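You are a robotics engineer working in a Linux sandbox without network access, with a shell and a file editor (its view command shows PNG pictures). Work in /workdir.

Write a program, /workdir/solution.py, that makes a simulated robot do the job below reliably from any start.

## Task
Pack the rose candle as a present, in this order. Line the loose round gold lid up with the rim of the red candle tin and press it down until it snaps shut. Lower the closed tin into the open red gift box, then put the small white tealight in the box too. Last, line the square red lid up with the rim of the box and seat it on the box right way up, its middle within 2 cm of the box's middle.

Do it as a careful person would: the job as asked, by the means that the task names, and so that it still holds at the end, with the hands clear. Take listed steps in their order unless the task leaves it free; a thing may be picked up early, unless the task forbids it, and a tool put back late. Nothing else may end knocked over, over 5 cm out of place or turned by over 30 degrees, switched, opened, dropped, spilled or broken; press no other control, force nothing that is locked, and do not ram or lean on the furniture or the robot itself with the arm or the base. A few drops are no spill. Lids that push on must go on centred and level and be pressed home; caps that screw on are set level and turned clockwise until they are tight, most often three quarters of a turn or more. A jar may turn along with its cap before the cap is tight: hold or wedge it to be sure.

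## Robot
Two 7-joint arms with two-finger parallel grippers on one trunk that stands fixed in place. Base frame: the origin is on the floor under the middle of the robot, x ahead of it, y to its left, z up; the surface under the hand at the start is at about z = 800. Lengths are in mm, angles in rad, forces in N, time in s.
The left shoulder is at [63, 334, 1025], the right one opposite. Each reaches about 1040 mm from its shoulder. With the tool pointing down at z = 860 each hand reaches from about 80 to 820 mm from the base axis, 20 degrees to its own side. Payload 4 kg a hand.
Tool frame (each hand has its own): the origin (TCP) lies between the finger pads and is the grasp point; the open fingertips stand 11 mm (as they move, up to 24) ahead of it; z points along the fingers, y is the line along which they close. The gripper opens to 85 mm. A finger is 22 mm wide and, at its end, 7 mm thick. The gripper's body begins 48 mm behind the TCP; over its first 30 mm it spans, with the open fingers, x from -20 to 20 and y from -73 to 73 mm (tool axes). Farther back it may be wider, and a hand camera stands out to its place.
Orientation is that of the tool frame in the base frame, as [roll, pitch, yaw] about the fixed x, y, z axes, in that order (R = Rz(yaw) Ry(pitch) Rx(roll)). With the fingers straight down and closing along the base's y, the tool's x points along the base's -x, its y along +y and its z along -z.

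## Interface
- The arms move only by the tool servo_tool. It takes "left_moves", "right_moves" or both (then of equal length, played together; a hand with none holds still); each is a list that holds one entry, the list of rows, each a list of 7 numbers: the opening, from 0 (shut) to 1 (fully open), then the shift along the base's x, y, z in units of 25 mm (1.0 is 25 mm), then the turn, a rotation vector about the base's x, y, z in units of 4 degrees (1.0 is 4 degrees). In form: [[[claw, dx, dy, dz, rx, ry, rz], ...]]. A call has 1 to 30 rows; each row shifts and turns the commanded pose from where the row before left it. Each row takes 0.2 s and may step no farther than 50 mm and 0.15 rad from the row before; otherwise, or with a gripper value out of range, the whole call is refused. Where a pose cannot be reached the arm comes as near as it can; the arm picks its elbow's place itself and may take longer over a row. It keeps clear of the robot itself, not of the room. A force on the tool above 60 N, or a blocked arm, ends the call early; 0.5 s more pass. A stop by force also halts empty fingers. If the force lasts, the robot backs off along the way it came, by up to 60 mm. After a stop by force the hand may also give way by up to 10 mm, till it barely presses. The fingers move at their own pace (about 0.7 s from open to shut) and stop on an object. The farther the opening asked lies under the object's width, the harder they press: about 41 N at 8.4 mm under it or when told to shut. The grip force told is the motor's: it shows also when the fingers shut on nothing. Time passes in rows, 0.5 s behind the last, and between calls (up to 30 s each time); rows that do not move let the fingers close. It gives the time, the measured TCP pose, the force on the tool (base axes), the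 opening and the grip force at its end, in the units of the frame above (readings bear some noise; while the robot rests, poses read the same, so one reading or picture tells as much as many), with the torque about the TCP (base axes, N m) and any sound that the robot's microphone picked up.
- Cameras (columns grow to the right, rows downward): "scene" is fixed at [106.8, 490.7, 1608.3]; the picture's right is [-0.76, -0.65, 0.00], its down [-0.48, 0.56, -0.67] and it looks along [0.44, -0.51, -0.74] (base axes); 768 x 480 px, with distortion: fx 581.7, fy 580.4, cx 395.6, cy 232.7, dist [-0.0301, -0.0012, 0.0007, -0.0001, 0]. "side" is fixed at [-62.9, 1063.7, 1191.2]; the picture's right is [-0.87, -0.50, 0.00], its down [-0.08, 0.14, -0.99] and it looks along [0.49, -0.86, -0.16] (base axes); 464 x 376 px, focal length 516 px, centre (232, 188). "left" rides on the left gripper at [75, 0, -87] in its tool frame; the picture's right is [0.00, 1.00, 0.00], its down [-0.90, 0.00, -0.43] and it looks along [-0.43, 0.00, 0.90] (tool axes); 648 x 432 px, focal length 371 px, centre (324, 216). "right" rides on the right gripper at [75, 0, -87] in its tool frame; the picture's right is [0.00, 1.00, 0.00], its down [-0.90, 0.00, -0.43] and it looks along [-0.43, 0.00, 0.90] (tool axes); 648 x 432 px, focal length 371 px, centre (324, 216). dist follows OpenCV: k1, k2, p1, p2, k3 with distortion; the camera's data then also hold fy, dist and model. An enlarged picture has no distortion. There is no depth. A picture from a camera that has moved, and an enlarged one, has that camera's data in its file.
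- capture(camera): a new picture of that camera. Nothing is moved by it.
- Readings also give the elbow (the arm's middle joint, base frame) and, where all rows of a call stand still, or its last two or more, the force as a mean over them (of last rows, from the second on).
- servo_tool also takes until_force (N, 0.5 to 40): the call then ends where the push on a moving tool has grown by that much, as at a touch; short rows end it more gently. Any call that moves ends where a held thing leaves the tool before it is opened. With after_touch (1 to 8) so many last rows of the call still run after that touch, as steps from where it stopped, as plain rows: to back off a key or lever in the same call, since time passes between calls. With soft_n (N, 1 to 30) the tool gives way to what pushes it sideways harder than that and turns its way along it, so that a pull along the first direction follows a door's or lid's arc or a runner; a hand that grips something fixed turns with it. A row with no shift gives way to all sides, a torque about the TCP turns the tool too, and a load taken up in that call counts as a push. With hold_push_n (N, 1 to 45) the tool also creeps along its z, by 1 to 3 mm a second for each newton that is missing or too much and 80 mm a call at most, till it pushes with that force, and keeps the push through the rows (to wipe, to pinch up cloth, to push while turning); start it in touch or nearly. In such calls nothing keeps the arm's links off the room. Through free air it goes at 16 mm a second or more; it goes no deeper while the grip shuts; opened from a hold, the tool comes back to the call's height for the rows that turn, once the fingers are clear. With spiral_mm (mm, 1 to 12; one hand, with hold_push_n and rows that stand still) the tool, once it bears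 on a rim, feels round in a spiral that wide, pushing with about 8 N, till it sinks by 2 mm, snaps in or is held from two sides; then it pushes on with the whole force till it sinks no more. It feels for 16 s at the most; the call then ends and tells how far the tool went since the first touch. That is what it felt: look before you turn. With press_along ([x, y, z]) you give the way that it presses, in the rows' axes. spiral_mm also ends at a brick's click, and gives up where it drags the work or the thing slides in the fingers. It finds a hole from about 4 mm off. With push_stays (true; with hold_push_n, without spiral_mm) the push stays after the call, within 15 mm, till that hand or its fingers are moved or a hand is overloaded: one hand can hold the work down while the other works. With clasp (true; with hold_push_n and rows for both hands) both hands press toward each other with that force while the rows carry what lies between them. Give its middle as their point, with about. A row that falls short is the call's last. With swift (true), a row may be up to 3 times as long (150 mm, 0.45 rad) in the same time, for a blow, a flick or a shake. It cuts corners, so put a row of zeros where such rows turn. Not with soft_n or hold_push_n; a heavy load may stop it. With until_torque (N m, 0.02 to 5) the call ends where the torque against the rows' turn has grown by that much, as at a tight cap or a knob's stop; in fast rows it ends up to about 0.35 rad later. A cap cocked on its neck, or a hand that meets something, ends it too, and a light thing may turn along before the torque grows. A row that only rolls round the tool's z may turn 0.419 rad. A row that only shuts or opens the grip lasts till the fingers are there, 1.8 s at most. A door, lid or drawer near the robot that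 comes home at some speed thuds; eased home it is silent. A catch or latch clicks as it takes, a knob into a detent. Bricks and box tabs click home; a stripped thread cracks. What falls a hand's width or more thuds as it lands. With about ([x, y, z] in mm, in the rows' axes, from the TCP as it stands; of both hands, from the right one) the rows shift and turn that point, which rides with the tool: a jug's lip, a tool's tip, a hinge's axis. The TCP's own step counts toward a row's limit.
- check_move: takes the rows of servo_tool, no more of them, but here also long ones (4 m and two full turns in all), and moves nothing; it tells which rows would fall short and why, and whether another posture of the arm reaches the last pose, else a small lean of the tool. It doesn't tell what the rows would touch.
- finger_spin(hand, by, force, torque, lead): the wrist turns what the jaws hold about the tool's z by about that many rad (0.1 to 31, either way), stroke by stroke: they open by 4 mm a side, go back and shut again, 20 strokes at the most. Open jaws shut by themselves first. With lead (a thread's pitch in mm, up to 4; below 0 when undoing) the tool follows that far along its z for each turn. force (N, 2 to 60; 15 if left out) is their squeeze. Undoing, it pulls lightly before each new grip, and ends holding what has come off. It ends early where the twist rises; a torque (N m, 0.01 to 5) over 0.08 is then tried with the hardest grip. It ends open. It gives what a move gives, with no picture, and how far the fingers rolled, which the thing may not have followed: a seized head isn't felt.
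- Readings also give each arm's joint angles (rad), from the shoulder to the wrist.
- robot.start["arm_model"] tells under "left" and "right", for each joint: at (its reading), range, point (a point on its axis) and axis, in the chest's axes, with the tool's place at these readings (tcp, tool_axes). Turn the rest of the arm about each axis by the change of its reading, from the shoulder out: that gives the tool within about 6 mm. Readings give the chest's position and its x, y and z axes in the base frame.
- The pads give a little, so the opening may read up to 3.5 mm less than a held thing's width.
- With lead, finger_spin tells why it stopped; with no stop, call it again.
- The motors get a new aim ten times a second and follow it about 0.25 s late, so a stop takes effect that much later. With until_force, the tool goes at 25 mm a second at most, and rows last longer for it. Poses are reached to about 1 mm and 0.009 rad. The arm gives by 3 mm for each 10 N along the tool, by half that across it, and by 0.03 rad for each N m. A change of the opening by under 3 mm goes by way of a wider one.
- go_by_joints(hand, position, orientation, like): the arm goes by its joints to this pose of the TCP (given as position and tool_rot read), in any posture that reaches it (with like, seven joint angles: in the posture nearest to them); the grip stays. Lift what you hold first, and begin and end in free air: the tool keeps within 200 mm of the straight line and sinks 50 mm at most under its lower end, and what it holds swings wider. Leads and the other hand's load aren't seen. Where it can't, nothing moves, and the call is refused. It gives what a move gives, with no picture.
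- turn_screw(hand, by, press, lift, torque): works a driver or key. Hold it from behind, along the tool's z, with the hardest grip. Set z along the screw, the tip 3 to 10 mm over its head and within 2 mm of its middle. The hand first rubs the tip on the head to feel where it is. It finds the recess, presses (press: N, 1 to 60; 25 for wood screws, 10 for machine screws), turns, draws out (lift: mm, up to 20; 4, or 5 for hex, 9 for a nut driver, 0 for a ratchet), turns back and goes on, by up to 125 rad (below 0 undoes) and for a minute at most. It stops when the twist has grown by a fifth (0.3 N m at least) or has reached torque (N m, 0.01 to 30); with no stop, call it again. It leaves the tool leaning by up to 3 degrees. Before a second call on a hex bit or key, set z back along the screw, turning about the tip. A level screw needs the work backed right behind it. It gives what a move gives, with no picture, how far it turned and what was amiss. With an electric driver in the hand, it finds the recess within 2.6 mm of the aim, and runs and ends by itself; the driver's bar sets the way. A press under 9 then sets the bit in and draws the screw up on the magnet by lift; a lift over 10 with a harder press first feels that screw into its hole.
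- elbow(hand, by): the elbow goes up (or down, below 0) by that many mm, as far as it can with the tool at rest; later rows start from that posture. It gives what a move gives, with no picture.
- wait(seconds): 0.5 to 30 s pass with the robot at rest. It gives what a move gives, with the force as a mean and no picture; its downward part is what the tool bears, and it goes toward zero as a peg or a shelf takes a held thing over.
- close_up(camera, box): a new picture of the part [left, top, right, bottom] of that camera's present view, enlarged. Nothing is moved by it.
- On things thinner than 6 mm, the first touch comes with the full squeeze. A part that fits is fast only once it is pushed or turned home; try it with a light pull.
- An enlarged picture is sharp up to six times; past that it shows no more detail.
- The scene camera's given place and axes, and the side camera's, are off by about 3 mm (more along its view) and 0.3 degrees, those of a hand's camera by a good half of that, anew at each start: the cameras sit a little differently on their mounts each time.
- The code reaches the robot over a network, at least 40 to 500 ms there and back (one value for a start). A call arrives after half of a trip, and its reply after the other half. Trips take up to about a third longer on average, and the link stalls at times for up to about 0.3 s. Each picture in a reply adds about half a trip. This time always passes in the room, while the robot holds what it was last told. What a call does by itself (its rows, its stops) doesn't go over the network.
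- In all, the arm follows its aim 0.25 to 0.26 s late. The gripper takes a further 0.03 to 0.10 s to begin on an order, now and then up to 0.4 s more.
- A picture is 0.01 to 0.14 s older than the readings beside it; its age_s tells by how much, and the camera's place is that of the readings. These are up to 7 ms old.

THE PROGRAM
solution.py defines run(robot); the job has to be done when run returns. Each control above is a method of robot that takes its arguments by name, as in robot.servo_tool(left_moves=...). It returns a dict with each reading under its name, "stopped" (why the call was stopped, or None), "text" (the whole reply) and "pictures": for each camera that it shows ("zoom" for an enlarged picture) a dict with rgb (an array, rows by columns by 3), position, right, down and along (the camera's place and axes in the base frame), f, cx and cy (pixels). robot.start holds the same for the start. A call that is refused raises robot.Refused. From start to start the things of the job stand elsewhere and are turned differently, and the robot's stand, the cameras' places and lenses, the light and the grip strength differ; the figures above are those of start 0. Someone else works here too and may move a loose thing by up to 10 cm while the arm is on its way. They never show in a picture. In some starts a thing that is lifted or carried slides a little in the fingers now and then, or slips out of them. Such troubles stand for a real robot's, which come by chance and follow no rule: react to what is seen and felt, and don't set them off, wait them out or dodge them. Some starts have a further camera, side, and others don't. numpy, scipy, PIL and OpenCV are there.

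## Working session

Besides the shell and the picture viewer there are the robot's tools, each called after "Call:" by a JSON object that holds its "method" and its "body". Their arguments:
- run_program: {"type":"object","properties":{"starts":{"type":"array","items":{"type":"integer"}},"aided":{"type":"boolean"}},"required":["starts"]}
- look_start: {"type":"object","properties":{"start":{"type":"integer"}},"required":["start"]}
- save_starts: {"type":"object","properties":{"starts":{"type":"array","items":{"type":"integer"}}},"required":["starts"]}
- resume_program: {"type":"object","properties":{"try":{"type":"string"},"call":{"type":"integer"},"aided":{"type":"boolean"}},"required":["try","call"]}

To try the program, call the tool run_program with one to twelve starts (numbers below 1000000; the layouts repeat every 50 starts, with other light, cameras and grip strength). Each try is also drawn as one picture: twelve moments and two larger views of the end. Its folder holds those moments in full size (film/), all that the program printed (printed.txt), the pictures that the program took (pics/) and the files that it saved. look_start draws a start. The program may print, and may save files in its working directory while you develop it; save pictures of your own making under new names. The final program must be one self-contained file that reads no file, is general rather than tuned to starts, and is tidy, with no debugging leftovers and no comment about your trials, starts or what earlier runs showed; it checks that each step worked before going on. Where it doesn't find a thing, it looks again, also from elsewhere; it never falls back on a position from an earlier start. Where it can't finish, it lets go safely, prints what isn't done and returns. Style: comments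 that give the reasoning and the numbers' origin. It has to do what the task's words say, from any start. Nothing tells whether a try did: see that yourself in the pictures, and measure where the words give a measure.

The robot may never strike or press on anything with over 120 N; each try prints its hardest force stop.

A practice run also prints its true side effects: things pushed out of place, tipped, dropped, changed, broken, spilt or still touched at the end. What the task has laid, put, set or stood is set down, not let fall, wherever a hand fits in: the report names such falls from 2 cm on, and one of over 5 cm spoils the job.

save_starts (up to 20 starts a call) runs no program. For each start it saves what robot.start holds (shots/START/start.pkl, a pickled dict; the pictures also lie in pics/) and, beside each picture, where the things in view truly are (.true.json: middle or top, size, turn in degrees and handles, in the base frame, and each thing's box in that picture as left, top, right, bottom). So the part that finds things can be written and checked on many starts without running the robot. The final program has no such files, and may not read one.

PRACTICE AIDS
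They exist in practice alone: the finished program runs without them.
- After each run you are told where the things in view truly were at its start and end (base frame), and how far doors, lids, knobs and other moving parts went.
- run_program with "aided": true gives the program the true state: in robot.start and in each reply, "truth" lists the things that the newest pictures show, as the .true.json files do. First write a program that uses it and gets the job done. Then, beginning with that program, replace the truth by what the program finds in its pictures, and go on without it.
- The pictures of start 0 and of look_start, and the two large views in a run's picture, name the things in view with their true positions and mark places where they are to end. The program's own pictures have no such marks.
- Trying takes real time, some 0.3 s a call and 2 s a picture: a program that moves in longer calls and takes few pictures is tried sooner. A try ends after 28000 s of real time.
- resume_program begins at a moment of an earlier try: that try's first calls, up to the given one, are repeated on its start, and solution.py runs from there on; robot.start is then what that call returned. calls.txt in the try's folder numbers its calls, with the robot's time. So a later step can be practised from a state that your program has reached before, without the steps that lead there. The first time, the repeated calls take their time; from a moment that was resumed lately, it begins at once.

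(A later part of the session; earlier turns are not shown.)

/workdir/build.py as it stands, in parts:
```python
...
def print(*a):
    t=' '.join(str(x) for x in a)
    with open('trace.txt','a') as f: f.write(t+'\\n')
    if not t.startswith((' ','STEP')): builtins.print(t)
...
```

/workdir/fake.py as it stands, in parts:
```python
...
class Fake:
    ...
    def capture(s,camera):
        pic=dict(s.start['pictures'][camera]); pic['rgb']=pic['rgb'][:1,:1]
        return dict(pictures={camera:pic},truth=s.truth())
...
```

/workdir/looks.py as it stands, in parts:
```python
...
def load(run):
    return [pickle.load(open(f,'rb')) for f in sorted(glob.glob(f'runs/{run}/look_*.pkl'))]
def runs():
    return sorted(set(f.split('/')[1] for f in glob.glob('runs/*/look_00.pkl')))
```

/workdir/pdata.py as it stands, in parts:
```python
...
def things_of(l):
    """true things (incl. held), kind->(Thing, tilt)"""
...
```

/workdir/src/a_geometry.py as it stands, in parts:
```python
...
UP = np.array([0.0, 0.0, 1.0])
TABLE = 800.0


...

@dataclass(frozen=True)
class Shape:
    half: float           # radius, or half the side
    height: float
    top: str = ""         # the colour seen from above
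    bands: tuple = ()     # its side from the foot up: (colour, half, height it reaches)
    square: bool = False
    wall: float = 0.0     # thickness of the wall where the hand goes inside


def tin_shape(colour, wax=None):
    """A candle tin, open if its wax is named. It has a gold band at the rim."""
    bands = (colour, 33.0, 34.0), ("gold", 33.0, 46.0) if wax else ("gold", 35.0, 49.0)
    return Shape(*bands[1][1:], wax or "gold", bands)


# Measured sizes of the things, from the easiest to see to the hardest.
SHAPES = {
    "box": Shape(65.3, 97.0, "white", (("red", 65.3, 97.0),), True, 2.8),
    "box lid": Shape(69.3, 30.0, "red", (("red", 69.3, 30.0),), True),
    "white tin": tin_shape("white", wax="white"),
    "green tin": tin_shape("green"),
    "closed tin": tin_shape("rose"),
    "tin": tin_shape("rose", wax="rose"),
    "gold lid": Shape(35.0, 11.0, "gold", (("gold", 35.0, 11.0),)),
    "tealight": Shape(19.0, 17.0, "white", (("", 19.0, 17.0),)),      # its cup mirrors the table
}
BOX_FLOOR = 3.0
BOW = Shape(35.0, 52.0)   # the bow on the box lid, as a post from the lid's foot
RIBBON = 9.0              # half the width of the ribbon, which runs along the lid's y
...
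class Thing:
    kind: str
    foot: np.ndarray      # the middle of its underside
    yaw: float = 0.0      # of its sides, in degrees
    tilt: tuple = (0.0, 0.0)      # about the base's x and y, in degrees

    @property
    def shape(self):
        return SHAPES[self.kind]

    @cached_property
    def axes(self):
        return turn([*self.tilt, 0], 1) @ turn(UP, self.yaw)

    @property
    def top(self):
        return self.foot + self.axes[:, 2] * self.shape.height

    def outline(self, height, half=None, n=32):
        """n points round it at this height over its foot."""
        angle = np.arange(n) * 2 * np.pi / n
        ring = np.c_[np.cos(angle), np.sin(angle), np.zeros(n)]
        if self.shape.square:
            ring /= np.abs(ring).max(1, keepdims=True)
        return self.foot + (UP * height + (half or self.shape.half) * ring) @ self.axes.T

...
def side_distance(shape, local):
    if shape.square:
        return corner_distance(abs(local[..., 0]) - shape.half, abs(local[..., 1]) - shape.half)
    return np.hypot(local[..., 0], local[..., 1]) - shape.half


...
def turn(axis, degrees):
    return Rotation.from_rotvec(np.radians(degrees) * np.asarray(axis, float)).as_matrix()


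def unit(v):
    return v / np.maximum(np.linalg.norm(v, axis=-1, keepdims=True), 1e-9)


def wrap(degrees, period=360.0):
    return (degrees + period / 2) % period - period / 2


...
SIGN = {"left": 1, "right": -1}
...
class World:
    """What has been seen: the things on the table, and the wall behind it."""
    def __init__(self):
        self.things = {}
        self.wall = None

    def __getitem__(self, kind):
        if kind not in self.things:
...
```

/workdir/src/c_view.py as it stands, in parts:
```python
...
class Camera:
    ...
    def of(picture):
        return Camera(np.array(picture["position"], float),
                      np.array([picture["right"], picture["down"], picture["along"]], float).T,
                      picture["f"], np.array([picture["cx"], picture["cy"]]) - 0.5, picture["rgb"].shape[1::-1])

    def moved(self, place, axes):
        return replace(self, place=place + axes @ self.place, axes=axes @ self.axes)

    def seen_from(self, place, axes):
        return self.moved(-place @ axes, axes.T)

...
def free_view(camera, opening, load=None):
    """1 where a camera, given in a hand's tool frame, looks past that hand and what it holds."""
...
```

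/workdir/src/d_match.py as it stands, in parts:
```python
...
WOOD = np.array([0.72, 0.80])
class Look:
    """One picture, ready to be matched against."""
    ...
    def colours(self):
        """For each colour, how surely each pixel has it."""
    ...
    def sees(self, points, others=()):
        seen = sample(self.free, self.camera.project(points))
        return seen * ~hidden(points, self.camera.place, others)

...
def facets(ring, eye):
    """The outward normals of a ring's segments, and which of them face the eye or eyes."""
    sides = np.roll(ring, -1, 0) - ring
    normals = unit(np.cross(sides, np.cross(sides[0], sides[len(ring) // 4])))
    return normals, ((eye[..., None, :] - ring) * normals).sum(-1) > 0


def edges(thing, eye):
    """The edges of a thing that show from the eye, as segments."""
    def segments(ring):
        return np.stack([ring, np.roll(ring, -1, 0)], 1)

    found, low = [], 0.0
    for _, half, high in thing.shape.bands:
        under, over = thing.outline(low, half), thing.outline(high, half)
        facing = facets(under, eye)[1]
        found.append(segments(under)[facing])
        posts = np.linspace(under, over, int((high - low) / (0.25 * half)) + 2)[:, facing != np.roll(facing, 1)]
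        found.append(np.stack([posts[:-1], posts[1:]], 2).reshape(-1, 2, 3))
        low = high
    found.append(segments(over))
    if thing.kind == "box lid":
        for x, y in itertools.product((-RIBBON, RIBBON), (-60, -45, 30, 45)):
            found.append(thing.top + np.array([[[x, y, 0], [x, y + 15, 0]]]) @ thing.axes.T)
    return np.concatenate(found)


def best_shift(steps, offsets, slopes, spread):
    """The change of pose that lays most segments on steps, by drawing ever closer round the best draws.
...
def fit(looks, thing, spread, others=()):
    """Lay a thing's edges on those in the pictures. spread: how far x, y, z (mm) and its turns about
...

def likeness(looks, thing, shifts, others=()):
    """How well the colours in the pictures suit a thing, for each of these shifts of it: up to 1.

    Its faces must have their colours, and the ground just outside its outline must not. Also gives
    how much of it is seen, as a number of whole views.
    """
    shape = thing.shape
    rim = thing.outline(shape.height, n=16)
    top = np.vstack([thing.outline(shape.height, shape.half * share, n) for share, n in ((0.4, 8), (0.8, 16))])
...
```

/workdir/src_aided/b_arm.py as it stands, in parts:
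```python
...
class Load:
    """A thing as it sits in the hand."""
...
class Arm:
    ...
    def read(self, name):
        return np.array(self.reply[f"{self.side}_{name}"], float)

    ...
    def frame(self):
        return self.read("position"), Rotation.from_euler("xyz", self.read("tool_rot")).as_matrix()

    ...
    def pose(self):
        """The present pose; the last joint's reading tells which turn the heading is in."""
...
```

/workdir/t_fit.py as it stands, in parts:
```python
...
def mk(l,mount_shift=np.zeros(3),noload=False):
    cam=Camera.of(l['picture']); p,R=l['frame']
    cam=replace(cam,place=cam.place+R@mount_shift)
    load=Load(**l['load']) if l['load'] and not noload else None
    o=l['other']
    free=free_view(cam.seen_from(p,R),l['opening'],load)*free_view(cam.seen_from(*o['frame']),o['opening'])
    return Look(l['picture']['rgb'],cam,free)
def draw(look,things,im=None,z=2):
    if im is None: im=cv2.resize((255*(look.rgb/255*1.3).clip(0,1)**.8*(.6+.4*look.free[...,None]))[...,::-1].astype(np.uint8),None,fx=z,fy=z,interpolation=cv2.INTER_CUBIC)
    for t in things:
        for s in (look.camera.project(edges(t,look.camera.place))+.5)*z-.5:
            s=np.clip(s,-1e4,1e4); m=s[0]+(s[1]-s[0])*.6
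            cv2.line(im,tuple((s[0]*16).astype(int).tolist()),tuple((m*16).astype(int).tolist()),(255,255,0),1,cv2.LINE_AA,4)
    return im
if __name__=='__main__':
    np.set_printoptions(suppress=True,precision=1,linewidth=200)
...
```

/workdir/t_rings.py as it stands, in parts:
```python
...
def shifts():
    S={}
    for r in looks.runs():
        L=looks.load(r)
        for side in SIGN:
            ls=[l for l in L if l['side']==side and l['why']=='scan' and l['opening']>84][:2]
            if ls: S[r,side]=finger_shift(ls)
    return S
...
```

```bash
cd /workdir; python3 - <<'E'
s=open('src/a_geometry.py').read()
a=s.index('@dataclass(frozen=True)\nclass Shape'); b=s.index('BOX_FLOOR =')
s=s[:a]+'''@dataclass(frozen=True)
class Shape:
    half: float           # radius, or half the side
    height: float
    top: str = ""         # the colours of its top and of its side
    side: str = ""
    rings: tuple = ()     # the edges that run round it in a picture, from the foot up: (half, height)
    square: bool = False
    wall: float = 0.0     # thickness of the wall where the hand goes inside


# Measured sizes of the things, from the easiest to see to the hardest.
OPEN_TIN = (33.0, 1.2), (33.0, 34.0), (31.5, 45.8)        # label, gold band, inner edge of the rim
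SHUT_TIN = (33.0, 1.2), (35.0, 37.8), (34.5, 48.4)        # label, lid
SHAPES = {
    "box": Shape(65.3, 97.0, "white", "red", ((65.3, 0.0), (64.5, 97.0)), True, 2.8),
    "box lid": Shape(69.3, 30.0, "red", "red", ((69.3, 0.0), (68.2, 29.5)), True),
    "white tin": Shape(33.0, 46.0, "white", "white", OPEN_TIN),
    "green tin": Shape(35.0, 49.0, "gold", "green", SHUT_TIN),
    "closed tin": Shape(35.0, 49.0, "gold", "rose", SHUT_TIN),
    "tin": Shape(33.0, 46.0, "rose", "rose", OPEN_TIN),
    "gold lid": Shape(35.0, 11.0, "gold", "", ((35.0, 0.0), (34.45, 10.45))),
    "tealight": Shape(19.0, 17.0, "white", "", ((19.0, 0.0), (18.9, 16.0))),     # its cup mirrors the table
}
'''+s[b:]
open('src/a_geometry.py','w').write(s)
s=open('src/d_match.py').read()
s=s.replace('''    found, low = [], 0.0
    for _, half, high in thing.shape.bands:
        under, over = thing.outline(low, half), thing.outline(high, half)
        facing = facets(under, eye)[1]
        found.append(segments(under)[facing])
        posts = np.linspace(under, over, int((high - low) / (0.25 * half)) + 2)[:, facing != np.roll(facing, 1)]
        found.append(np.stack([posts[:-1], posts[1:]], 2).reshape(-1, 2, 3))
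        low = high
    found.append(segments(over))
''','''    rings = thing.shape.rings
    found = [segments(thing.outline(rings[-1][1], rings[-1][0]))]
    for (half, low), (_, high) in zip(rings, rings[1:]):
        under, over = thing.outline(low, half), thing.outline(high, half)
        facing = facets(under, eye)[1]
        posts = np.linspace(under, over, int((high - low) / (0.25 * half)) + 2)[:, facing != np.roll(facing, 1)]
        found += [segments(under)[facing], np.stack([posts[:-1], posts[1:]], 2).reshape(-1, 2, 3)]
''')
a=s.index('def likeness')
s=s[:a]+'''def likeness(looks, thing, shifts=np.zeros((1, 3)), others=()):
    """How well the colours in the pictures suit a thing, for each of these shifts of it: up to 1.

    Its top and side must have their colours, and what lies just outside its outline must not. Also
    gives how much of it is seen, as a number of whole views.
    """
    shape = thing.shape
    (half, _), (_, high) = shape.rings[:2]
    top = np.vstack([thing.outline(shape.height, shape.half * share, n) for share, n in ((0.4, 8), (0.8, 16))])
    ribbon = (abs((top - thing.foot) @ thing.axes[:, 0]) < RIBBON) & (thing.kind == "box lid")
    rim, waist = thing.outline(shape.height, n=16), thing.outline(high / 2, half, 16)
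    worth, weight = np.zeros((2, 4, len(shifts)))
    for look in looks:
        normals, facing = facets(rim, look.camera.place - shifts)
        outside = (rim + np.roll(rim, -1, 0)) / 2 + 6 * normals
        squarely = (unit(look.camera.place - shifts[:, None] - waist) * normals).sum(2).clip(0)
        tests = [(0, shape.top, top[~ribbon], 1), (1, shape.side, (waist + np.roll(waist, -1, 0)) / 2, 6 * squarely),
                 (2, "gold", top[ribbon], 3), (3, shape.top, outside, ~facing),
                 (3, shape.side or shape.top, outside + thing.foot - thing.top, facing)]
        for part, colour, points, counts in tests:
            if colour and len(points):
                points = points + shifts[:, None]
                seen = look.sees(points, others) * counts
                worth[part] += (seen * look.colour(colour, points)).sum(1)
                weight[part] += seen.sum(1)
    share = (worth + 1.5) / (weight + 3)      # what is hardly seen counts as undecided
    parts = [0] + [1] * bool(shape.side) + [2] * ribbon.any()
    return share[parts].prod(0) ** (1 / len(parts)) * (1 - 0.8 * share[3]), weight[:2].sum(0) / len(top)
'''
s=s.replace("[2] * ribbon.any()","[2] * bool(ribbon.any())")
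open('src/d_match.py','w').write(s)
E
cat > src/d_eyes.py <<'E'
from d_match import *  #DEV


def finger_edges():
    """Edges of the open fingers in the tool frame: the pad's outline and the bright strip beside it."""
    a, tip, end, x = 42.3, 10.0, -25.0, 9.65      # as they show in the pictures, on average
    lines = [((-x, a, end + 3), (-x, a, tip - 3)), ((3 - x, a, tip), (x - 3, a, tip))]
    lines += [((x, a + y, end + 3), (x, a + y, tip - 3)) for y in (3.0, 8.3)]
    lines += [((x, a + 3.7, z), (x, a + 7.6, z)) for z in (end, tip)]
    points = np.array([np.linspace(p, q, 4) * (1, side, 1) for p, q in lines for side in (-1, 1)])
    return np.stack([points[:, :-1], points[:, 1:]], 2).reshape(-1, 2, 3)


def resting(kind, feet, others):
    """These places, each raised to the height at which the thing would rest there."""
    half, feet = SHAPES[kind].half, feet * (1, 1, 0) + UP * TABLE
    for other in others:
        side = side_distance(other.shape, (feet - other.foot) @ turn(UP, other.yaw))
        height = np.where(side < half - 8, other.top[2], TABLE)
        if other.kind == "box" and kind != "box lid":
            height[side < 5 - half] = other.foot[2] + BOX_FLOOR
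        elif other.kind == "box":
            height[side < -50] -= 26
        feet[:, 2] = np.maximum(feet[:, 2], height)
    return feet


def judge(looks, thing, others):
    """Fit a thing that is about in its place. Gives it and its merit, from colours and edges."""
    loose = thing.foot[2] > TABLE + BOX_FLOOR + 2      # on another thing it may lie at any height and slant
    thing, sharp = fit(looks, thing, (3, 3, 5 * loose, 5 * loose, 5 * loose, 3 * thing.shape.square), others)
    suits, seen = likeness(looks, thing, others=others)
    return thing, suits[0] * np.clip((sharp - 0.25) / 0.3, 0, 1) * min(1, seen[0] / 0.3)


def search(looks, kind, low, high, others):
    """The likeliest places of a thing between two corners of the table, fitted and with their merit."""
    shape = SHAPES[kind]
    step = 2.5 + shape.half / 7

    def scores(feet, yaws, blockers):
        return np.array([likeness(looks, Thing(kind, np.zeros(3), yaw), feet, blockers)[0] for yaw in yaws])

    grid = np.mgrid[low[0]:high[0]:step, low[1]:high[1]:step, 0:1].reshape(3, -1).T
    feet = resting(kind, grid, others)
    yaws = np.arange(0, 180 if kind == "box lid" else 90, 15) if shape.square else [0]
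    coarse = scores(feet, yaws, ())
    found = []
    for _ in range(5):
        turned, at = np.unravel_index(coarse.argmax(), coarse.shape)
        coarse[:, np.linalg.norm(feet - feet[at], axis=1) < 0.7 * shape.half] = 0
        near = feet[at] + np.mgrid[-3:4, -3:4, 0:1].reshape(3, -1).T * step / 3
        near_yaws = yaws[turned] + np.arange(-9, 10, 3) if shape.square else [0]
        fine = scores(near, near_yaws, others)
        turned, at = np.unravel_index(fine.argmax(), fine.shape)
        if fine.max() > 0.2:
            found.append(judge(looks, Thing(kind, near[at], near_yaws[turned]), others))
    return found


def find_wall(looks):
    """The x at which the table's wood ends and the pale wall begins, or None."""
    line = np.mgrid[500:1150:2, -500:700:10, TABLE:TABLE + 1].transpose(1, 2, 3, 0)[:, :, 0]
    worth = sum(look.colour("wood", line - (d, 0, 0)) * look.colour("white", line + (3 * d, 0, 0))
                * look.sees(line - (d, 0, 0)) * look.sees(line + (3 * d, 0, 0))
                for look in looks for d in (2, 6, 15)).sum(1) / 3
    print('  wall', line[worth.argmax(), 0, 0], worth.max().round(1))  #DEV
    return line[worth.argmax(), 0, 0] if worth.max() > 6 else None      # 60 mm of its length at least
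E
cat > t_survey.py <<'E'
from t_rings import *
from d_eyes import *
S=pickle.load(open('/tmp/S.pkl','rb'))
R=[r for r in looks.runs() if r[:3] in('010','011','012')]
R=R[int(sys.argv[1])::int(sys.argv[2])]
for r in R:
    L=looks.load(r); t0=time.time()
    LK=[mk(l,-S[r,l['side']]) for l in L[:4] if l['why']=='scan']
    T={}
    for l in L[:4]: T.update(things_of(l))
    st=[]
    for side in SIGN:
        p=L[0]['start'][side]; cam=Camera.of(p); f=L[0]['start_frames'][side]
        st.append(Look(p['rgb'],cam,free_view(cam.seen_from(np.array(f[0]),Rotation.from_euler('xyz',f[1]).as_matrix()),85)))
    wall=find_wall(st); W={}; out=f'{r} wall {wall - T["green tin"][0].foot[0]-250 if "green tin" in T else wall:.0f} '
    for k in SHAPES:
        if k=='closed tin': continue
        c=sorted(search(LK,k,(wall-420,-520),(wall,700),list(W.values())),key=lambda c:-c[1])
        if not c: out+=f'| {k} NONE '; continue
        t,m=c[0]; W[k]=t
        rest=[q for u,q in c if np.linalg.norm(u.foot-t.foot)>15]
        e=np.linalg.norm(t.foot-T[k][0].foot) if k in T else -1
        out+=f'| {k} e{e:.1f}'+(f'/{wrap(t.yaw-T[k][0].yaw,90 if k=="box" else 180):.1f}' if t.shape.square and k in T else '')+f' {m:.2f}>{max(rest,default=0):.2f} '
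    print(out,f'{time.time()-t0:.0f}s',flush=True)
E
export OMP_NUM_THREADS=1; (python3 t_survey.py 0 2 > /tmp/a.txt &  python3 t_survey.py 1 2 >/tmp/b.txt; wait); cat /tmp/a.txt /tmp/b.txt | grep -v '^  wall' ; grep -h '^  wall' /tmp/a.txt /tmp/b.txt | awk '{printf "%s ", $3}'
```

```text
010_start0 wall -6 | box e0.3/-0.2 0.63>0.12 | box lid e0.7/0.2 0.75>0.36 | white tin e0.8 0.67>0.12 | green tin e1.1 0.70>0.08 | tin e0.4 0.75>0.31 | gold lid e2.2 0.87>0.87 | tealight e1.1 0.95>0.25  14s
010_start9 wall 896 | box e0.7/-0.2 0.84>0.45 | box lid e1.7/-0.1 0.72>0.40 | white tin e0.9 0.60>0.15 | green tin e-1.0 0.79>0.10 | tin e1.1 0.76>0.28 | gold lid e1.4 0.92>0.91 | tealight e1.1 0.95>0.36  14s
011_start1 wall -10 | box e1.2/-0.1 0.86>0.21 | box lid e3.1/-0.1 0.67>0.30 | white tin e1.0 0.71>0.08 | green tin e1.5 0.85>0.00 | tin e2.6 0.86>0.08 | gold lid e2.1 0.95>0.93 | tealight e1.5 0.96>0.33  14s
011_start2 wall -4 | box e0.1/-0.0 0.67>0.26 | box lid e1.9/-0.2 0.67>0.36 | white tin e1.2 0.73>0.11 | green tin e1.9 0.65>0.28 | tin e0.4 0.73>0.26 | gold lid e1.1 0.90>0.82 | tealight e0.6 0.95>0.40  14s
011_start5 wall -4 | box e1.0/0.6 0.66>0.19 | box lid e1.0/0.2 0.75>0.26 | white tin e0.2 0.56>0.14 | green tin e1.1 0.82>0.06 | tin e1.5 0.79>0.37 | gold lid e152.5 0.87>0.87 | tealight e1.6 0.96>0.28  27s
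011_start7 wall -2 | box e1.0/-0.2 0.87>0.13 | box lid e1.4/0.2 0.67>0.30 | white tin e0.4 0.71>0.07 | green tin e0.1 0.78>0.00 | tin e1.1 0.78>0.34 | gold lid e152.0 0.93>0.92 | tealight e2.2 0.93>0.26  24s
011_start9 wall 896 | box e0.8/-0.1 0.84>0.48 | box lid e1.9/-0.0 0.72>0.38 | white tin e0.5 0.60>0.14 | green tin e-1.0 0.79>0.00 | tin e1.1 0.78>0.39 | gold lid e1.5 0.93>0.91 | tealight e1.2 0.94>0.41  24s
012_start11 wall -8 | box e0.9/0.1 0.63>0.00 | box lid e1.6/-0.7 0.72>0.31 | white tin e1.1 0.63>0.11 | green tin e1.2 0.84>0.00 | tin e0.3 0.74>0.31 | gold lid e152.9 0.88>0.85 | tealight e1.2 0.95>0.31  23s
012_start13 wall 900 | box e2.3/0.1 0.92>0.24 | box lid e1.7/0.0 0.77>0.42 | white tin e-1.0 0.63>0.15 | green tin e-1.0 0.83>0.05 | tin e2.7 0.76>0.12 | gold lid e2.4 0.93>0.90 | tealight e2.3 0.95>0.37  21s
012_start15 wall -2 | box e0.8/0.1 0.85>0.09 | box lid e1.1/-0.0 0.76>0.32 | white tin e1.0 0.51>0.09 | green tin e1.3 0.79>0.04 | tin e0.5 0.78>0.30 | gold lid e151.1 0.89>0.83 | tealight e1.2 0.95>0.00  22s
012_start17 wall -4 | box e0.6/-0.5 0.81>0.16 | box lid e1.9/-0.5 0.71>0.30 | white tin e2.1 0.71>0.17 | green tin e2.2 0.68>0.00 | tin e2.0 0.77>0.02 | gold lid e154.2 0.89>0.86 | tealight e2.3 0.92>0.24  17s
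012_start19 wall 0 | box e0.6/0.3 0.69>0.29 | box lid e1.6/-0.7 0.71>0.30 | white tin e1.6 0.48>0.14 | green tin e1.3 0.74>0.00 | tin e1.2 0.76>0.26 | gold lid e0.8 0.92>0.80 | tealight e1.1 0.94>0.51  16s
012_start8 wall 0 | box e1.5/-0.0 0.80>0.25 | box lid e1.6/-0.3 0.72>0.45 | white tin e1.2 0.53>0.16 | green tin e1.7 0.77>0.00 | tin e1.5 0.74>0.29 | gold lid e152.0 0.83>0.69 | tealight e1.7 0.95>0.38  17s
010_start4 wall -4 | box e0.9/-0.4 0.89>0.28 | box lid e0.9/0.2 0.73>0.37 | white tin e0.7 0.64>0.02 | green tin e0.5 0.78>0.04 | tin e0.2 0.75>0.34 | gold lid e1.0 0.89>0.81 | tealight e2.0 0.96>0.25  14s
011_start0 wall -6 | box e0.5/-0.2 0.62>0.07 | box lid e0.4/0.1 0.75>0.34 | white tin e0.8 0.67>0.14 | green tin e0.8 0.69>0.10 | tin e0.4 0.74>0.33 | gold lid e2.1 0.88>0.87 | tealight e1.1 0.95>0.28  15s
011_start10 wall -2 | box e0.5/-0.5 0.84>0.12 | box lid e1.9/-0.4 0.68>0.32 | white tin e1.2 0.58>0.08 | green tin e0.9 0.75>0.00 | tin e1.0 0.71>0.14 | gold lid e0.8 0.91>0.79 | tealight e1.0 0.96>0.26  13s
011_start3 wall -4 | box e0.6/0.3 0.86>0.06 | box lid e0.4/0.6 0.70>0.39 | white tin e0.3 0.68>0.12 | green tin e0.9 0.78>0.03 | tin e0.0 0.83>0.37 | gold lid e1.6 0.90>0.81 | tealight e1.1 0.96>0.20  14s
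011_start6 wall -4 | box e0.7/0.3 0.66>0.03 | box lid e2.4/0.3 0.73>0.26 | white tin e0.9 0.65>0.10 | green tin e0.8 0.78>0.05 | tin e0.5 0.88>0.16 | gold lid e0.8 0.90>0.90 | tealight e1.2 0.94>0.32  26s
011_start8 wall 0 | box e1.5/0.1 0.79>0.25 | box lid e1.3/-0.2 0.72>0.44 | white tin e1.1 0.53>0.16 | green tin e0.7 0.78>0.00 | tin e1.7 0.73>0.30 | gold lid e152.2 0.87>0.69 | tealight e2.0 0.95>0.24  25s
012_start10 wall -2 | box e0.7/-0.6 0.83>0.22 | box lid e2.0/-0.4 0.68>0.31 | white tin e1.6 0.59>0.07 | green tin e1.1 0.75>0.21 | tin e1.4 0.71>0.13 | gold lid e1.1 0.90>0.78 | tealight e0.9 0.96>0.31  22s
012_start12 wall 622 | box e0.7/-0.4 0.88>0.25 | box lid e443.3/-36.3 0.03>0.02 | white tin e0.0 0.70>0.19 | green tin e-1.0 0.05>0.01 | tin e643.1 0.40>0.00 | gold lid e1.3 0.95>0.03 | tealight e209.4 0.39>0.35  22s
012_start14 wall 0 | box e0.9/0.8 0.88>0.27 | box lid e1.8/-0.1 0.77>0.41 | white tin e1.4 0.58>0.02 | green tin e2.7 0.87>0.05 | tin e1.6 0.79>0.29 | gold lid e152.8 0.93>0.86 | tealight e2.6 0.91>0.35  20s
012_start16 wall -6 | box e0.8/-0.1 0.72>0.22 | box lid e0.3/0.4 0.73>0.28 | white tin e1.9 0.65>0.19 | green tin e2.5 0.78>0.00 | tin e2.3 0.72>0.43 | gold lid e0.1 0.93>0.87 | tealight e1.2 0.95>0.24  17s
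012_start18 wall -10 | box e1.9/0.2 0.84>0.20 | box lid e2.8/-0.4 0.76>0.25 | white tin e1.6 0.54>0.15 | green tin e1.7 0.79>0.00 | tin e2.4 0.70>0.21 | gold lid e2.5 0.91>0.85 | tealight e3.4 0.93>0.33  19s
012_start5 wall -4 | box e0.9/0.5 0.66>0.19 | box lid e1.0/0.2 0.75>0.23 | white tin e0.2 0.55>0.13 | green tin e1.5 0.81>0.04 | tin e1.4 0.78>0.34 | gold lid e1.4 0.87>0.86 | tealight e1.5 0.96>0.31  16s
63.0 63.6 55.3 75.0 69.4 61.5 63.6 66.9 25.4 91.5 43.2 22.7 88.0 83.2 63.0 60.1 75.3 64.2 88.0 60.1 15.8 46.3 62.3 57.4 69.4 
```

```bash
cd /workdir; python3 - <<'E'
s=open('src/d_eyes.py').read()
a=s.index('def find_wall')
s=s[:a]+'''def find_wall(looks):
    """The x at which the table's wood ends for good and the pale wall begins, or None."""
    grid = np.mgrid[500:1200:2, -500:700:10, TABLE:TABLE + 1].transpose(1, 2, 3, 0)[:, :, 0]
    worth = 0
    for look in looks:
        wood, white = (look.colour(name, grid) * look.sees(grid) for name in ("wood", "white"))
        beyond = np.cumsum(wood[::-1] > 0.7, 0)[::-1]
        worth = worth + (wood[:-20] * (white[8:-12] + white[20:]) / 2 * np.exp(-beyond[4:-16] / 3)).sum(1)
    print('  wall', grid[worth.argmax(), 0, 0] + 8, worth.max().round(1))  #DEV
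    # The wall's shadow takes the last 8 mm of the wood.
    return grid[worth.argmax(), 0, 0] + 8 if worth.max() > 5 else None


class Eyes:
    """Keeps the world up to date from the hands' cameras."""

    def __init__(self, robot, world, arms):
        self.robot, self.world, self.arms = robot, world, arms
        self.mount, self.wood = {}, {}
        for arm in arms:
            self.calibrate(arm, robot.start["pictures"][arm.side])
        world.wall = find_wall([self.look(arm, robot.start["pictures"][arm.side]) for arm in arms])

    def calibrate(self, arm, picture):
        """Learn a camera's colour cast from the wood, and its true place from the open fingers."""
        camera = Camera.of(picture).seen_from(*arm.frame)
        look = Look(picture["rgb"], camera, np.ones(camera.size[::-1], np.float32))
        offsets, error = np.linspace(-7, 7, 113), np.zeros(3)
        for _ in range(2):
            steps, _, across = look.steps(finger_edges() + error, offsets)
            error += best_shift(steps, offsets, across, np.full(3, 2.0))
        self.mount[arm.side] = replace(camera, place=camera.place - error)
        # Wood in middling light is the most common colour in any view of the sideboard.
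        wood = (look.colours["wood"] > 0.8) & (abs(look.rgb[..., 0] - 150) < 25)
        self.wood[arm.side] = np.median(look.hue[wood], 0) if wood.mean() > 0.01 else WOOD
        print('  calib', arm.side, error.round(1), self.wood[arm.side].round(2), wood.mean().round(2))  #DEV

    def look(self, arm, picture=None):
        picture = picture or self.robot.capture(camera=arm.side)["pictures"][arm.side]
        camera = self.mount[arm.side].moved(*arm.frame)
        free = np.prod([free_view(camera.seen_from(*a.frame), a.opening) for a in self.arms], 0)
        return Look(picture["rgb"], camera, free, self.wood[arm.side])

    def others(self, kind):
        things = [*self.world.things.values(), *(arm.held for arm in self.arms if arm.load)]
        return [thing for thing in things if thing.kind != kind]

    def locate(self, looks, kind, reach=None):
        """Find a thing within this reach of where it was last seen, or anywhere on the table."""
        old, others = self.world.things.get(kind), self.others(kind)
        low, high = np.array([self.world.wall - DEPTH, -550]), np.array([self.world.wall, 750])
        if reach:
            low, high = np.maximum(low, old.foot[:2] - reach), np.minimum(high, old.foot[:2] + reach)
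        # A gold lid is not to be sought on the gold lid of a closed tin.
        supports = [t for t in self.world.things.values() if t.kind != kind and (kind, t.shape.top) != ("gold lid", "gold")]
        found = search(looks, kind, low, high, others, supports)
        if old:
            thing, merit = judge(looks, old, others)
            found.append((thing, merit + 0.03))
        thing, merit = max(found, key=lambda f: f[1], default=(None, 0))
        self.last = thing, merit, sorted([m for t, m in found if np.linalg.norm(t.foot - thing.foot) > 12])[-1:]  #DEV
        if merit > 0.4:
            self.world.things[kind] = thing
        return merit > 0.4
'''
s=s.replace('def search(looks, kind, low, high, others):','def search(looks, kind, low, high, others, supports):').replace('feet = resting(kind, grid, others)','feet = resting(kind, grid, supports)')
s=s.replace('''def resting(kind, feet, others):''','def resting(kind, feet, supports):').replace('    for other in others:\n        side','    for other in supports:\n        side')
open('src/d_eyes.py','w').write(s)
s=open('src/a_geometry.py').read()
s=s.replace('TABLE = 800.0\n','TABLE = 800.0             # the height of the sideboard\nDEPTH = 420.0             # from its front edge to the wall\n')
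open('src/a_geometry.py','w').write(s)
s=open('src/b_arm.py').read()
s=s.replace('''    @property
    def load_foot(self):
        place, axes = self.frame
        return place + axes @ self.load.foot
''','''    @property
    def held(self):
        """The load as a thing in the room."""
        place, axes = self.frame
        up = axes @ self.load.axes[:, 2]
        tilt = np.degrees(np.arcsin([-up[1], up[0]]))
        return Thing(self.load.kind, place + axes @ self.load.foot, self.pose[3] - self.load.twist, tuple(tilt))
''')
open('src/b_arm.py','w').write(s)
E
cat > t_close.py <<'E'
from t_fit import *
from d_eyes import *
np.set_printoptions(suppress=True,precision=2,linewidth=200)
class A:
    def __init__(s,side): s.side=side; s.load=None
    def set(s,frame,opening,load,T):
        s.frame,s.opening=frame,opening; s.load=Load(**load) if load else None
        if load:
            k=load['kind']; s.held=T[k][0] if k in T else Thing(k,frame[0]+frame[1]@load['foot'])
class R: pass
def setup(L):
    arms=[A(s) for s in SIGN]
    for a in arms:
        f=L[0]['start_frames'][a.side]; a.set((np.array(f[0]),Rotation.from_euler('xyz',f[1]).as_matrix()),f[2],None,{})
    rb=R(); rb.start={'pictures':L[0]['start']}; w=World()
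    return arms,w,Eyes(rb,w,arms)
def at(l,arms,T):
    me=[a for a in arms if a.side==l['side']][0]; ot=[a for a in arms if a is not me][0]
    me.set(l['frame'],l['opening'],l['load'],T); ot.set(l['other']['frame'],l['other']['opening'],l['other']['load'],T)
    return me
if __name__=='__main__':
  import builtins; pr=builtins.print
  import d_eyes; d_eyes.print=lambda *a: pr(*a,end=' ')
  RS=[r for r in looks.runs() if r[:3] in('010','011','012')][int(sys.argv[1])::int(sys.argv[2])]
  for r in RS:
    L=looks.load(r); arms,w,eyes=setup(L); T={}; out=''
    for i,l in enumerate(L):
        N=things_of(l)
        if 'closed tin' in N: T.pop('tin',0); T.pop('gold lid',0)
        if 'tin' in N and 'closed tin' in T: N['closed tin']=(replace(N.pop('tin')[0],kind='closed tin'),0)
        T.update(N)
        if not l['why'].startswith('find'): continue
        k=l['why'][5:]
        if k not in N: continue
        me=at(l,arms,T); held=[a.load.kind for a in arms if a.load]
        w.things={kk:v[0] for kk,v in T.items() if kk not in held}
        w.things[k]=replace(T[k][0],foot=T[k][0].foot+(30,-40,0))
        look=eyes.look(me,l['picture']); eyes.locate([look],k,130); t,m,rest=eyes.last
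        e=np.linalg.norm(t.foot-T[k][0].foot)
        out+=f'| {i}{k[:5]} {e:.1f}'+(f'/{wrap(t.yaw-T[k][0].yaw,90 if k=="box" else 180):.1f}' if t.shape.square else '')+f' {m:.2f}>{max(rest,default=0):.2f}'.replace('0.','.')+('!!' if e>3.5 or m<.42 else '')
    pr('\n'+r,out,flush=True)
E
export OMP_NUM_THREADS=1; (python3 t_close.py 0 2 > /tmp/a.txt &  python3 t_close.py 1 2 >/tmp/b.txt; wait); cat /tmp/a.txt /tmp/b.txt | grep -v '^  calib' ;  cat /tmp/a.txt /tmp/b.txt | grep -o 'wall.*' | tr '\n' ' '; head -5 /tmp/a.txt | grep calib
```

```text
010_start0 | 4gold  0.3 .85>.03| 5tin 0.2 .81>.04| 6close 1.1 .50>.03| 7close 0.3 .58>.03
010_start9 | 4gold  0.2 .86>.03| 5tin 0.6 .77>.03
011_start1 | 4gold  0.3 .86>.10| 5tin 1.2 .77>.04| 6close 0.6 .85>.03| 7close 0.3 .85>.03| 8box 0.9/0.1 .61>.29| 9teali 0.7 .88>.18| 10box 60.7/0.8 .36>.09!!| 11box l 1.5/0.3 .58>.27| 12box 90.5/18.5 .20>.18!!| 13box l 65.1/-3.8 .45>.43!!
011_start2 | 4gold  0.4 .83>.03| 5tin 0.3 .76>.04| 6close 0.7 .75>.03| 7close 0.6 .58>.03| 8box 0.6/0.1 .54>.06| 9teali 0.7 .88>.03| 10box 178.5/-15.9 .13>.11!!| 11box l 1.1/89.6 .47>.36| 12box 44.0/-0.9 .24>.03!!| 13box l 7.6/-0.7 .48>.34!!
011_start5 | 4gold  0.3 .82>.09| 5tin 0.8 .71>.09| 6close 0.8 .85>.03| 7close 0.6 .85>.03| 8box 94.9/3.7 .04>.03!!
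011_start7 | 4gold  0.6 .88>.08| 5tin 0.6 .78>.03| 6close 0.9 .84>.03| 7close 0.4 .82>.03| 8box 0.3/-0.4 .50>.16| 9teali 0.4 .87>.12| 10box 62.1/31.9 .42>.19!!| 11box l 1.9/-89.8 .44>.12| 12box 90.5/-33.4 .13>.12!!| 13box l 2.5/0.4 .52>.20
011_start9 | 4gold  0.2 .87>.03| 5tin 0.7 .75>.03| 6close 0.2 .76>.03| 7close 0.3 .78>.03| 8box 54.2/-1.3 .03>.00!!| 9teali 1.6 .87>.05| 10teali 0.8 .87>.41| 11box 58.2/-0.6 .42>.09!!| 12box l 0.4/-0.1 .57>.14| 13box 48.5/8.0 .11>.08!!| 14box l 5.6/-0.5 .48>.25!!
012_start11 | 4gold  0.4 .88>.11| 5tin 0.3 .73>.04| 6close 0.8 .71>.03| 7close 0.4 .76>.03
012_start13 | 4gold  0.2 .86>.03| 5tin 0.7 .71>.09| 6close 1.3 .84>.03| 11close 0.6 .57>.03| 12box 1.2/0.2 .48>.15| 13teali 0.7 .76>.52| 14box 61.2/-1.5 .38>.14!!| 15box l 0.4/-89.7 .48>.33| 16box 106.3/1.3 .21>.20!!| 17box l 2.4/-0.6 .46>.20
012_start15 | 4gold  0.7 .88>.03| 5tin 0.5 .81>.06| 6close 0.5 .85>.03| 7close 0.6 .84>.03| 8box 0.2/0.2 .46>.20| 9teali 0.4 .88>.56| 10box 79.8/-34.4 .06>.06!!| 11box l 0.4/-0.4 .52>.32| 12box l 0.9/89.9 .49>.34| 13box 49.6/-2.6 .03>.00!!| 14box l 2.7/0.8 .55>.42
012_start17 | 4gold  0.3 .77>.12| 5tin 0.4 .78>.09
012_start19 | 4gold  0.2 .88>.05| 5tin 0.6 .69>.05| 6close 0.3 .77>.03| 7close 0.6 .59>.24| 8box 1.8/0.5 .50>.10| 9teali 0.5 .87>.46| 14teali 1.2 .87>.41| 15box 55.9/43.3 .23>.03!!| 16box l 0.6/-0.1 .57>.45| 17box 43.9/4.3 .21>.09!!| 18box l 9.2/-0.2 .39>.28!!
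012_start8 | 4gold  0.7 .84>.03| 5tin 0.7 .77>.05| 6close 0.7 .83>.03| 7close 0.6 .60>.03| 8box 0.9/0.0 .60>.27| 9teali 0.7 .88>.72| 10box 52.6/5.0 .12>.09!!| 11box l 0.8/-0.0 .55>.23| 12box 45.7/-0.7 .10>.03!!| 13box l 47.2/0.1 .51>.48!!
010_start4 | 4gold  0.7 .87>.03| 5tin 0.4 .81>.03| 6close 0.7 .84>.03| 7close 0.2 .75>.03| 8box 0.7/-0.4 .53>.20| 9teali 0.3 .88>.69| 10box 195.7/-40.8 .32>.20!!| 11box l 1.1/0.5 .57>.12| 12box 50.6/-0.6 .24>.03!!| 13box l 3.2/-0.1 .45>.31
011_start0 | 4gold  0.7 .84>.03| 5tin 0.5 .81>.04| 6close 1.4 .51>.06| 7close 0.7 .56>.03| 8box 1.4/0.1 .53>.03| 9teali 0.7 .88>.03| 10box 51.5/-0.5 .43>.06!!| 11box l 1.3/-90.0 .54>.35| 12box 43.5/-0.6 .13>.07!!| 13box l 5.5/-0.5 .48>.33!!
011_start10 | 4gold  0.3 .88>.03| 5tin 0.2 .72>.03
011_start3 | 4gold  0.3 .87>.03| 5tin 0.7 .78>.06| 6close 1.0 .79>.03| 7close 0.6 .82>.03| 8box 179.7/-24.4 .21>.20!!| 9teali 0.2 .79>.22| 10box 51.3/-0.3 .53>.17!!| 11box l 1.4/0.5 .56>.46| 12box 50.1/0.9 .27>.16!!| 13box l 2.4/1.8 .57>.49
011_start6 | 4gold  0.6 .75>.03| 5tin 0.6 .75>.15| 6close 0.3 .51>.03| 7close 0.4 .56>.03| 8box 186.1/44.0 .25>.07!!| 9teali 0.8 .83>.03| 10teali 0.6 .88>.03| 11box 143.5/2.0 .23>.15!!| 12box l 0.5/0.2 .65>.21| 13box 46.0/-1.6 .07>.04!!| 14box l 2.3/0.0 .53>.36
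011_start8 | 4gold  0.5 .77>.03| 5tin 0.8 .81>.17| 6close 0.2 .85>.03| 7close 0.4 .59>.03| 8box 0.1/0.2 .57>.03| 9teali 0.7 .88>.68| 10box 51.4/1.9 .18>.03!!| 11box l 0.7/0.2 .55>.23
012_start10 | 4gold  0.7 .88>.03| 5tin 0.4 .71>.04| 6close 0.8 .81>.03| 7close 0.5 .81>.03| 8box 0.6/-0.4 .54>.03| 9teali 0.6 .88>.03| 10box 190.8/-29.7 .35>.12!!| 11box l 1.0/-0.3 .55>.35| 12box 44.7/0.3 .23>.17!!| 13box l 7.2/-0.0 .46>.35!!
wall 800.0 65.9  wall 900.0 36.0  wall 848.0 89.6  wall 800.0 78.2  wall 848.0 72.8  wall 802.0 64.1  wall 900.0 36.0  wall 846.0 45.3  wall 900.0 38.7  wall 800.0 94.9  wall 800.0 44.3  wall 854.0 18.4  wall 850.0 93.6  wall 802.0 84.4  wall 800.0 65.9  wall 800.0 73.2  wall 800.0 78.4  wall 800.0 69.1  wall 850.0 93.6  wall 800.0 73.2  wall 628.0 2.3    calib left [ 1.6  0.6 -0.5] [0.8  0.83] 0.2   calib right [-2.  -0.4  4. ] [0.7  0.79] 0.19   wall 800.0 65.9 
  calib left [-0.2  1.5  0.9] [0.68 0.78] 0.17   calib right [-0.5  0.2  0.5] [0.69 0.74] 0.17   wall 900.0 36.0 
  calib left [-1.6 -0.3  2.2] [0.73 0.79] 0.19   calib right [ 1.3 -2.7 -3.3] [0.65 0.71] 0.15   wall 848.0 89.6 Traceback (most recent call last):
  File "/workdir/t_close.py", line 38, in <module>
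    look=eyes.look(me,l['picture']); eyes.locate([look],k,130); t,m,rest=eyes.last
                                     ~~~~~~~~~~~^^^^^^^^^^^^^^
  File "/workdir/src/d_eyes.py", line 111, in locate
    low, high = np.array([self.world.wall - DEPTH, -550]), np.array([self.world.wall, 750])
                          ~~~~~~~~~~~~~~~~^~~~~~~
TypeError: unsupported operand type(s) for -: 'NoneType' and 'float'
```

```bash
cd /workdir; python3 - <<'E'
s=open('src/d_eyes.py').read()
s=s.replace('''        # A gold lid is not to be sought on the gold lid of a closed tin.
        supports = [t for t in self.world.things.values() if t.kind != kind and (kind, t.shape.top) != ("gold lid", "gold")]
''','''        # What has been carried may have come to lie on another thing, though a gold lid on a closed
        # tin could not be told from that tin's own.
        supports = [t for t in self.world.things.values()
                    if kind in self.world.carried and t.kind != kind and (kind, t.shape.top) != ("gold lid", "gold")
                    and not (t.kind in ("closed tin", "tealight") and kind == "box lid")]
''')
s=s.replace('''    suits, seen = likeness(looks, thing, others=others)
    return thing, suits[0] *''','''    if thing.kind == "box lid":      # only the ribbon tells one side from the next
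        thing = max(thing, replace(thing, yaw=thing.yaw + 90), key=lambda t: likeness(looks, t, others=others)[0][0])
    suits, seen = likeness(looks, thing, others=others)
    return thing, suits[0] *''')
open('src/d_eyes.py','w').write(s)
s=open('src/a_geometry.py').read()
s=s.replace("        self.wall = None\n","        self.wall = None\n        self.carried = set()      # the kinds that a hand has lifted\n")
open('src/a_geometry.py','w').write(s)
s=open('src/d_match.py').read()
s=s.replace('''    ribbon = (abs((top - thing.foot) @ thing.axes[:, 0]) < RIBBON) & (thing.kind == "box lid")
''','''    ribbon = np.zeros((0, 3))
    if thing.kind == "box lid":
        top = top[abs((top - thing.foot) @ thing.axes)[:, :2].min(1) > 2 * RIBBON]
        ribbon = thing.top + np.array([-64, -55, -46, 46, 55, 64])[:, None] * thing.axes[:, 1]
''').replace('top[~ribbon]','top').replace('top[ribbon]','ribbon').replace('bool(ribbon.any())','bool(len(ribbon))')
open('src/d_match.py','w').write(s)
s=open('t_close.py').read()
s=s.replace("T={}; out=''","T={}; out=''; w.wall=w.wall or 900")
s=s.replace("        w.things={kk","        w.carried|=set(held)\n        if len(sys.argv)>3 and not k.startswith(sys.argv[3]): continue\n        w.things={kk")
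open('t_close.py','w').write(s)
E
export OMP_NUM_THREADS=1; (python3 t_close.py 0 2 box > /tmp/a.txt &  python3 t_close.py 1 2 box >/tmp/b.txt; wait); cat /tmp/a.txt /tmp/b.txt | grep -v '^  calib' | grep '|'
```

```text
011_start1 | 8box 0.9/0.1 .61>.29| 10box 0.6/0.3 .48>.09| 11box l 1.6/0.3 .59>.46| 12box 46.8/-13.5 .37>.15!!| 13box l 9.6/0.4 .44>.42!!
011_start2 | 8box 0.6/0.1 .54>.03| 10box 1.1/-0.5 .55>.07| 11box l 0.6/-0.4 .49>.40| 12box 27.7/43.7 .30>.24!!| 13box l 6.7/-0.8 .49>.35!!
011_start5 | 8box 0.3/0.5 .40>.04!!
011_start7 | 8box 0.3/-0.4 .50>.03| 10box 0.7/-0.8 .48>.04| 11box l 1.2/0.0 .48>.33| 12box 1.5/-0.2 .59>.12| 13box l 2.5/0.4 .54>.33
011_start9 | 8box 60.2/38.3 .03>.03!!| 11box 0.3/-0.5 .44>.17| 12box l 78.1/-90.0 .59>.58!!| 13box 31.4/26.8 .14>.11!!| 14box l 6.3/-0.5 .47>.26!!
012_start13 | 12box 1.2/0.2 .48>.10| 14box 0.5/0.4 .52>.36| 15box l 1.0/0.1 .49>.39| 16box 0.6/0.5 .67>.19| 17box l 6.6/-0.5 .43>.19!!
012_start15 | 8box 0.2/0.2 .46>.20| 10box 0.5/0.2 .44>.16| 11box l 0.4/-0.4 .54>.45| 12box l 76.6/89.8 .42>.19!!| 13box 8.8/9.7 .57>.08!!| 14box l 3.3/0.9 .51>.45
012_start19 | 8box 1.8/0.5 .50>.10| 15box 1.5/0.4 .52>.03| 16box l 77.2/89.7 .62>.59!!| 17box 43.9/4.3 .21>.00!!| 18box l 4.5/-0.4 .52>.26!!
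012_start8 | 8box 0.9/0.0 .60>.27| 10box 0.7/0.1 .49>.12| 11box l 77.4/89.9 .57>.55!!| 12box 45.7/-0.7 .10>.00!!| 13box l 27.5/0.2 .57>.51!!
010_start4 | 8box 0.7/-0.4 .53>.20| 10box 0.3/-0.4 .50>.20| 11box l 1.1/0.5 .56>.41| 12box 0.5/-0.4 .61>.24| 13box l 3.8/-0.0 .46>.27!!
011_start0 | 8box 1.4/0.1 .53>.03| 10box 0.7/0.0 .51>.06| 11box l 0.9/0.2 .50>.16| 12box 43.5/-0.6 .13>.00!!| 13box l 6.3/-0.6 .46>.30!!
011_start3 | 8box 22.3/-0.4 .28>.18!!| 10box 0.1/0.0 .60>.17| 11box l 1.4/0.5 .55>.53| 12box 50.1/0.9 .27>.06!!| 13box l 2.4/1.8 .59>.51
011_start6 | 8box 1.3/0.7 .56>.03| 11box 1.1/0.4 .39>.12!!| 12box l 0.5/0.2 .68>.39| 13box 46.0/-1.6 .07>.00!!| 14box l 2.3/0.0 .52>.25
011_start8 | 8box 0.1/0.2 .57>.03| 10box 0.6/0.2 .50>.18| 11box l 77.4/89.9 .55>.54!!
012_start10 | 8box 0.6/-0.4 .54>.40| 10box 0.7/-0.9 .49>.04| 11box l 1.0/-0.3 .52>.45| 12box 44.7/0.3 .23>.00!!| 13box l 7.0/-0.1 .44>.31!!
012_start14 | 8box 1.5/0.6 .55>.22| 10box 0.3/0.5 .52>.14| 11box l 0.9/-0.4 .49>.40| 12box 45.6/-4.4 .35>.13!!| 13box l 2.6/0.1 .41>.40!!
012_start16 | 8box 32.6/-0.7 .09>.03!!| 10box 0.3/-0.1 .51>.03| 11box l 0.6/0.1 .74>.45| 12box 37.3/1.6 .15>.00!!| 13box l 5.2/-0.3 .52>.44!!
012_start18 | 8box 0.5/0.1 .57>.32| 10box 0.2/-0.1 .50>.09| 11box l 77.3/89.5 .35>.19!!| 12box 2.2/0.6 .43>.16| 13box l 4.3/0.2 .56>.28!!
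012_start5 | 8box 0.4/0.4 .48>.35| 10box 0.5/0.5 .45>.08| 11box l 1.2/0.5 .78>.62| 12box 48.5/3.0 .13>.00!!| 13box l 1.3/0.3 .50>.28
```

```bash
cd /workdir; cat > t_cls.py <<'E'
from t_close import *
PAL={'wood':(60,80,100),'white':(255,255,255),'green':(0,200,0),'gold':(0,220,255),'rose':(200,0,200),'red':(0,0,255)}
def classes(look):
    st=np.stack([look.colours[k] for k in PAL],2); return (np.array(list(PAL.values()))[st.argmax(2)]*st.max(2)[...,None]*(.4+.6*look.free[...,None])).astype(np.uint8)
if __name__=='__main__':
  out=[]
  for spec in sys.argv[1:]:
    r,i=spec.split(':'); L=looks.load(r); arms,w,eyes=setup(L); l=L[int(i)]; T=things_of(l); me=at(l,arms,T); look=eyes.look(me,l['picture'])
    k=l['why'][5:]
    out.append(np.vstack([draw(look,[T[k][0]] if k in T else [],z=1),classes(look)]))
  cv2.imwrite('/tmp/m.png',cv2.resize(np.vstack([np.hstack(out[i:i+3]) for i in range(0,len(out),3)]),None,fx=.8,fy=.8,interpolation=cv2.INTER_AREA))
E
python3 t_cls.py 011_start9:8 011_start9:12 012_start8:12 012_start16:8 011_start0:12 012_start8:13 >/dev/null
```

```text
(no output)
```

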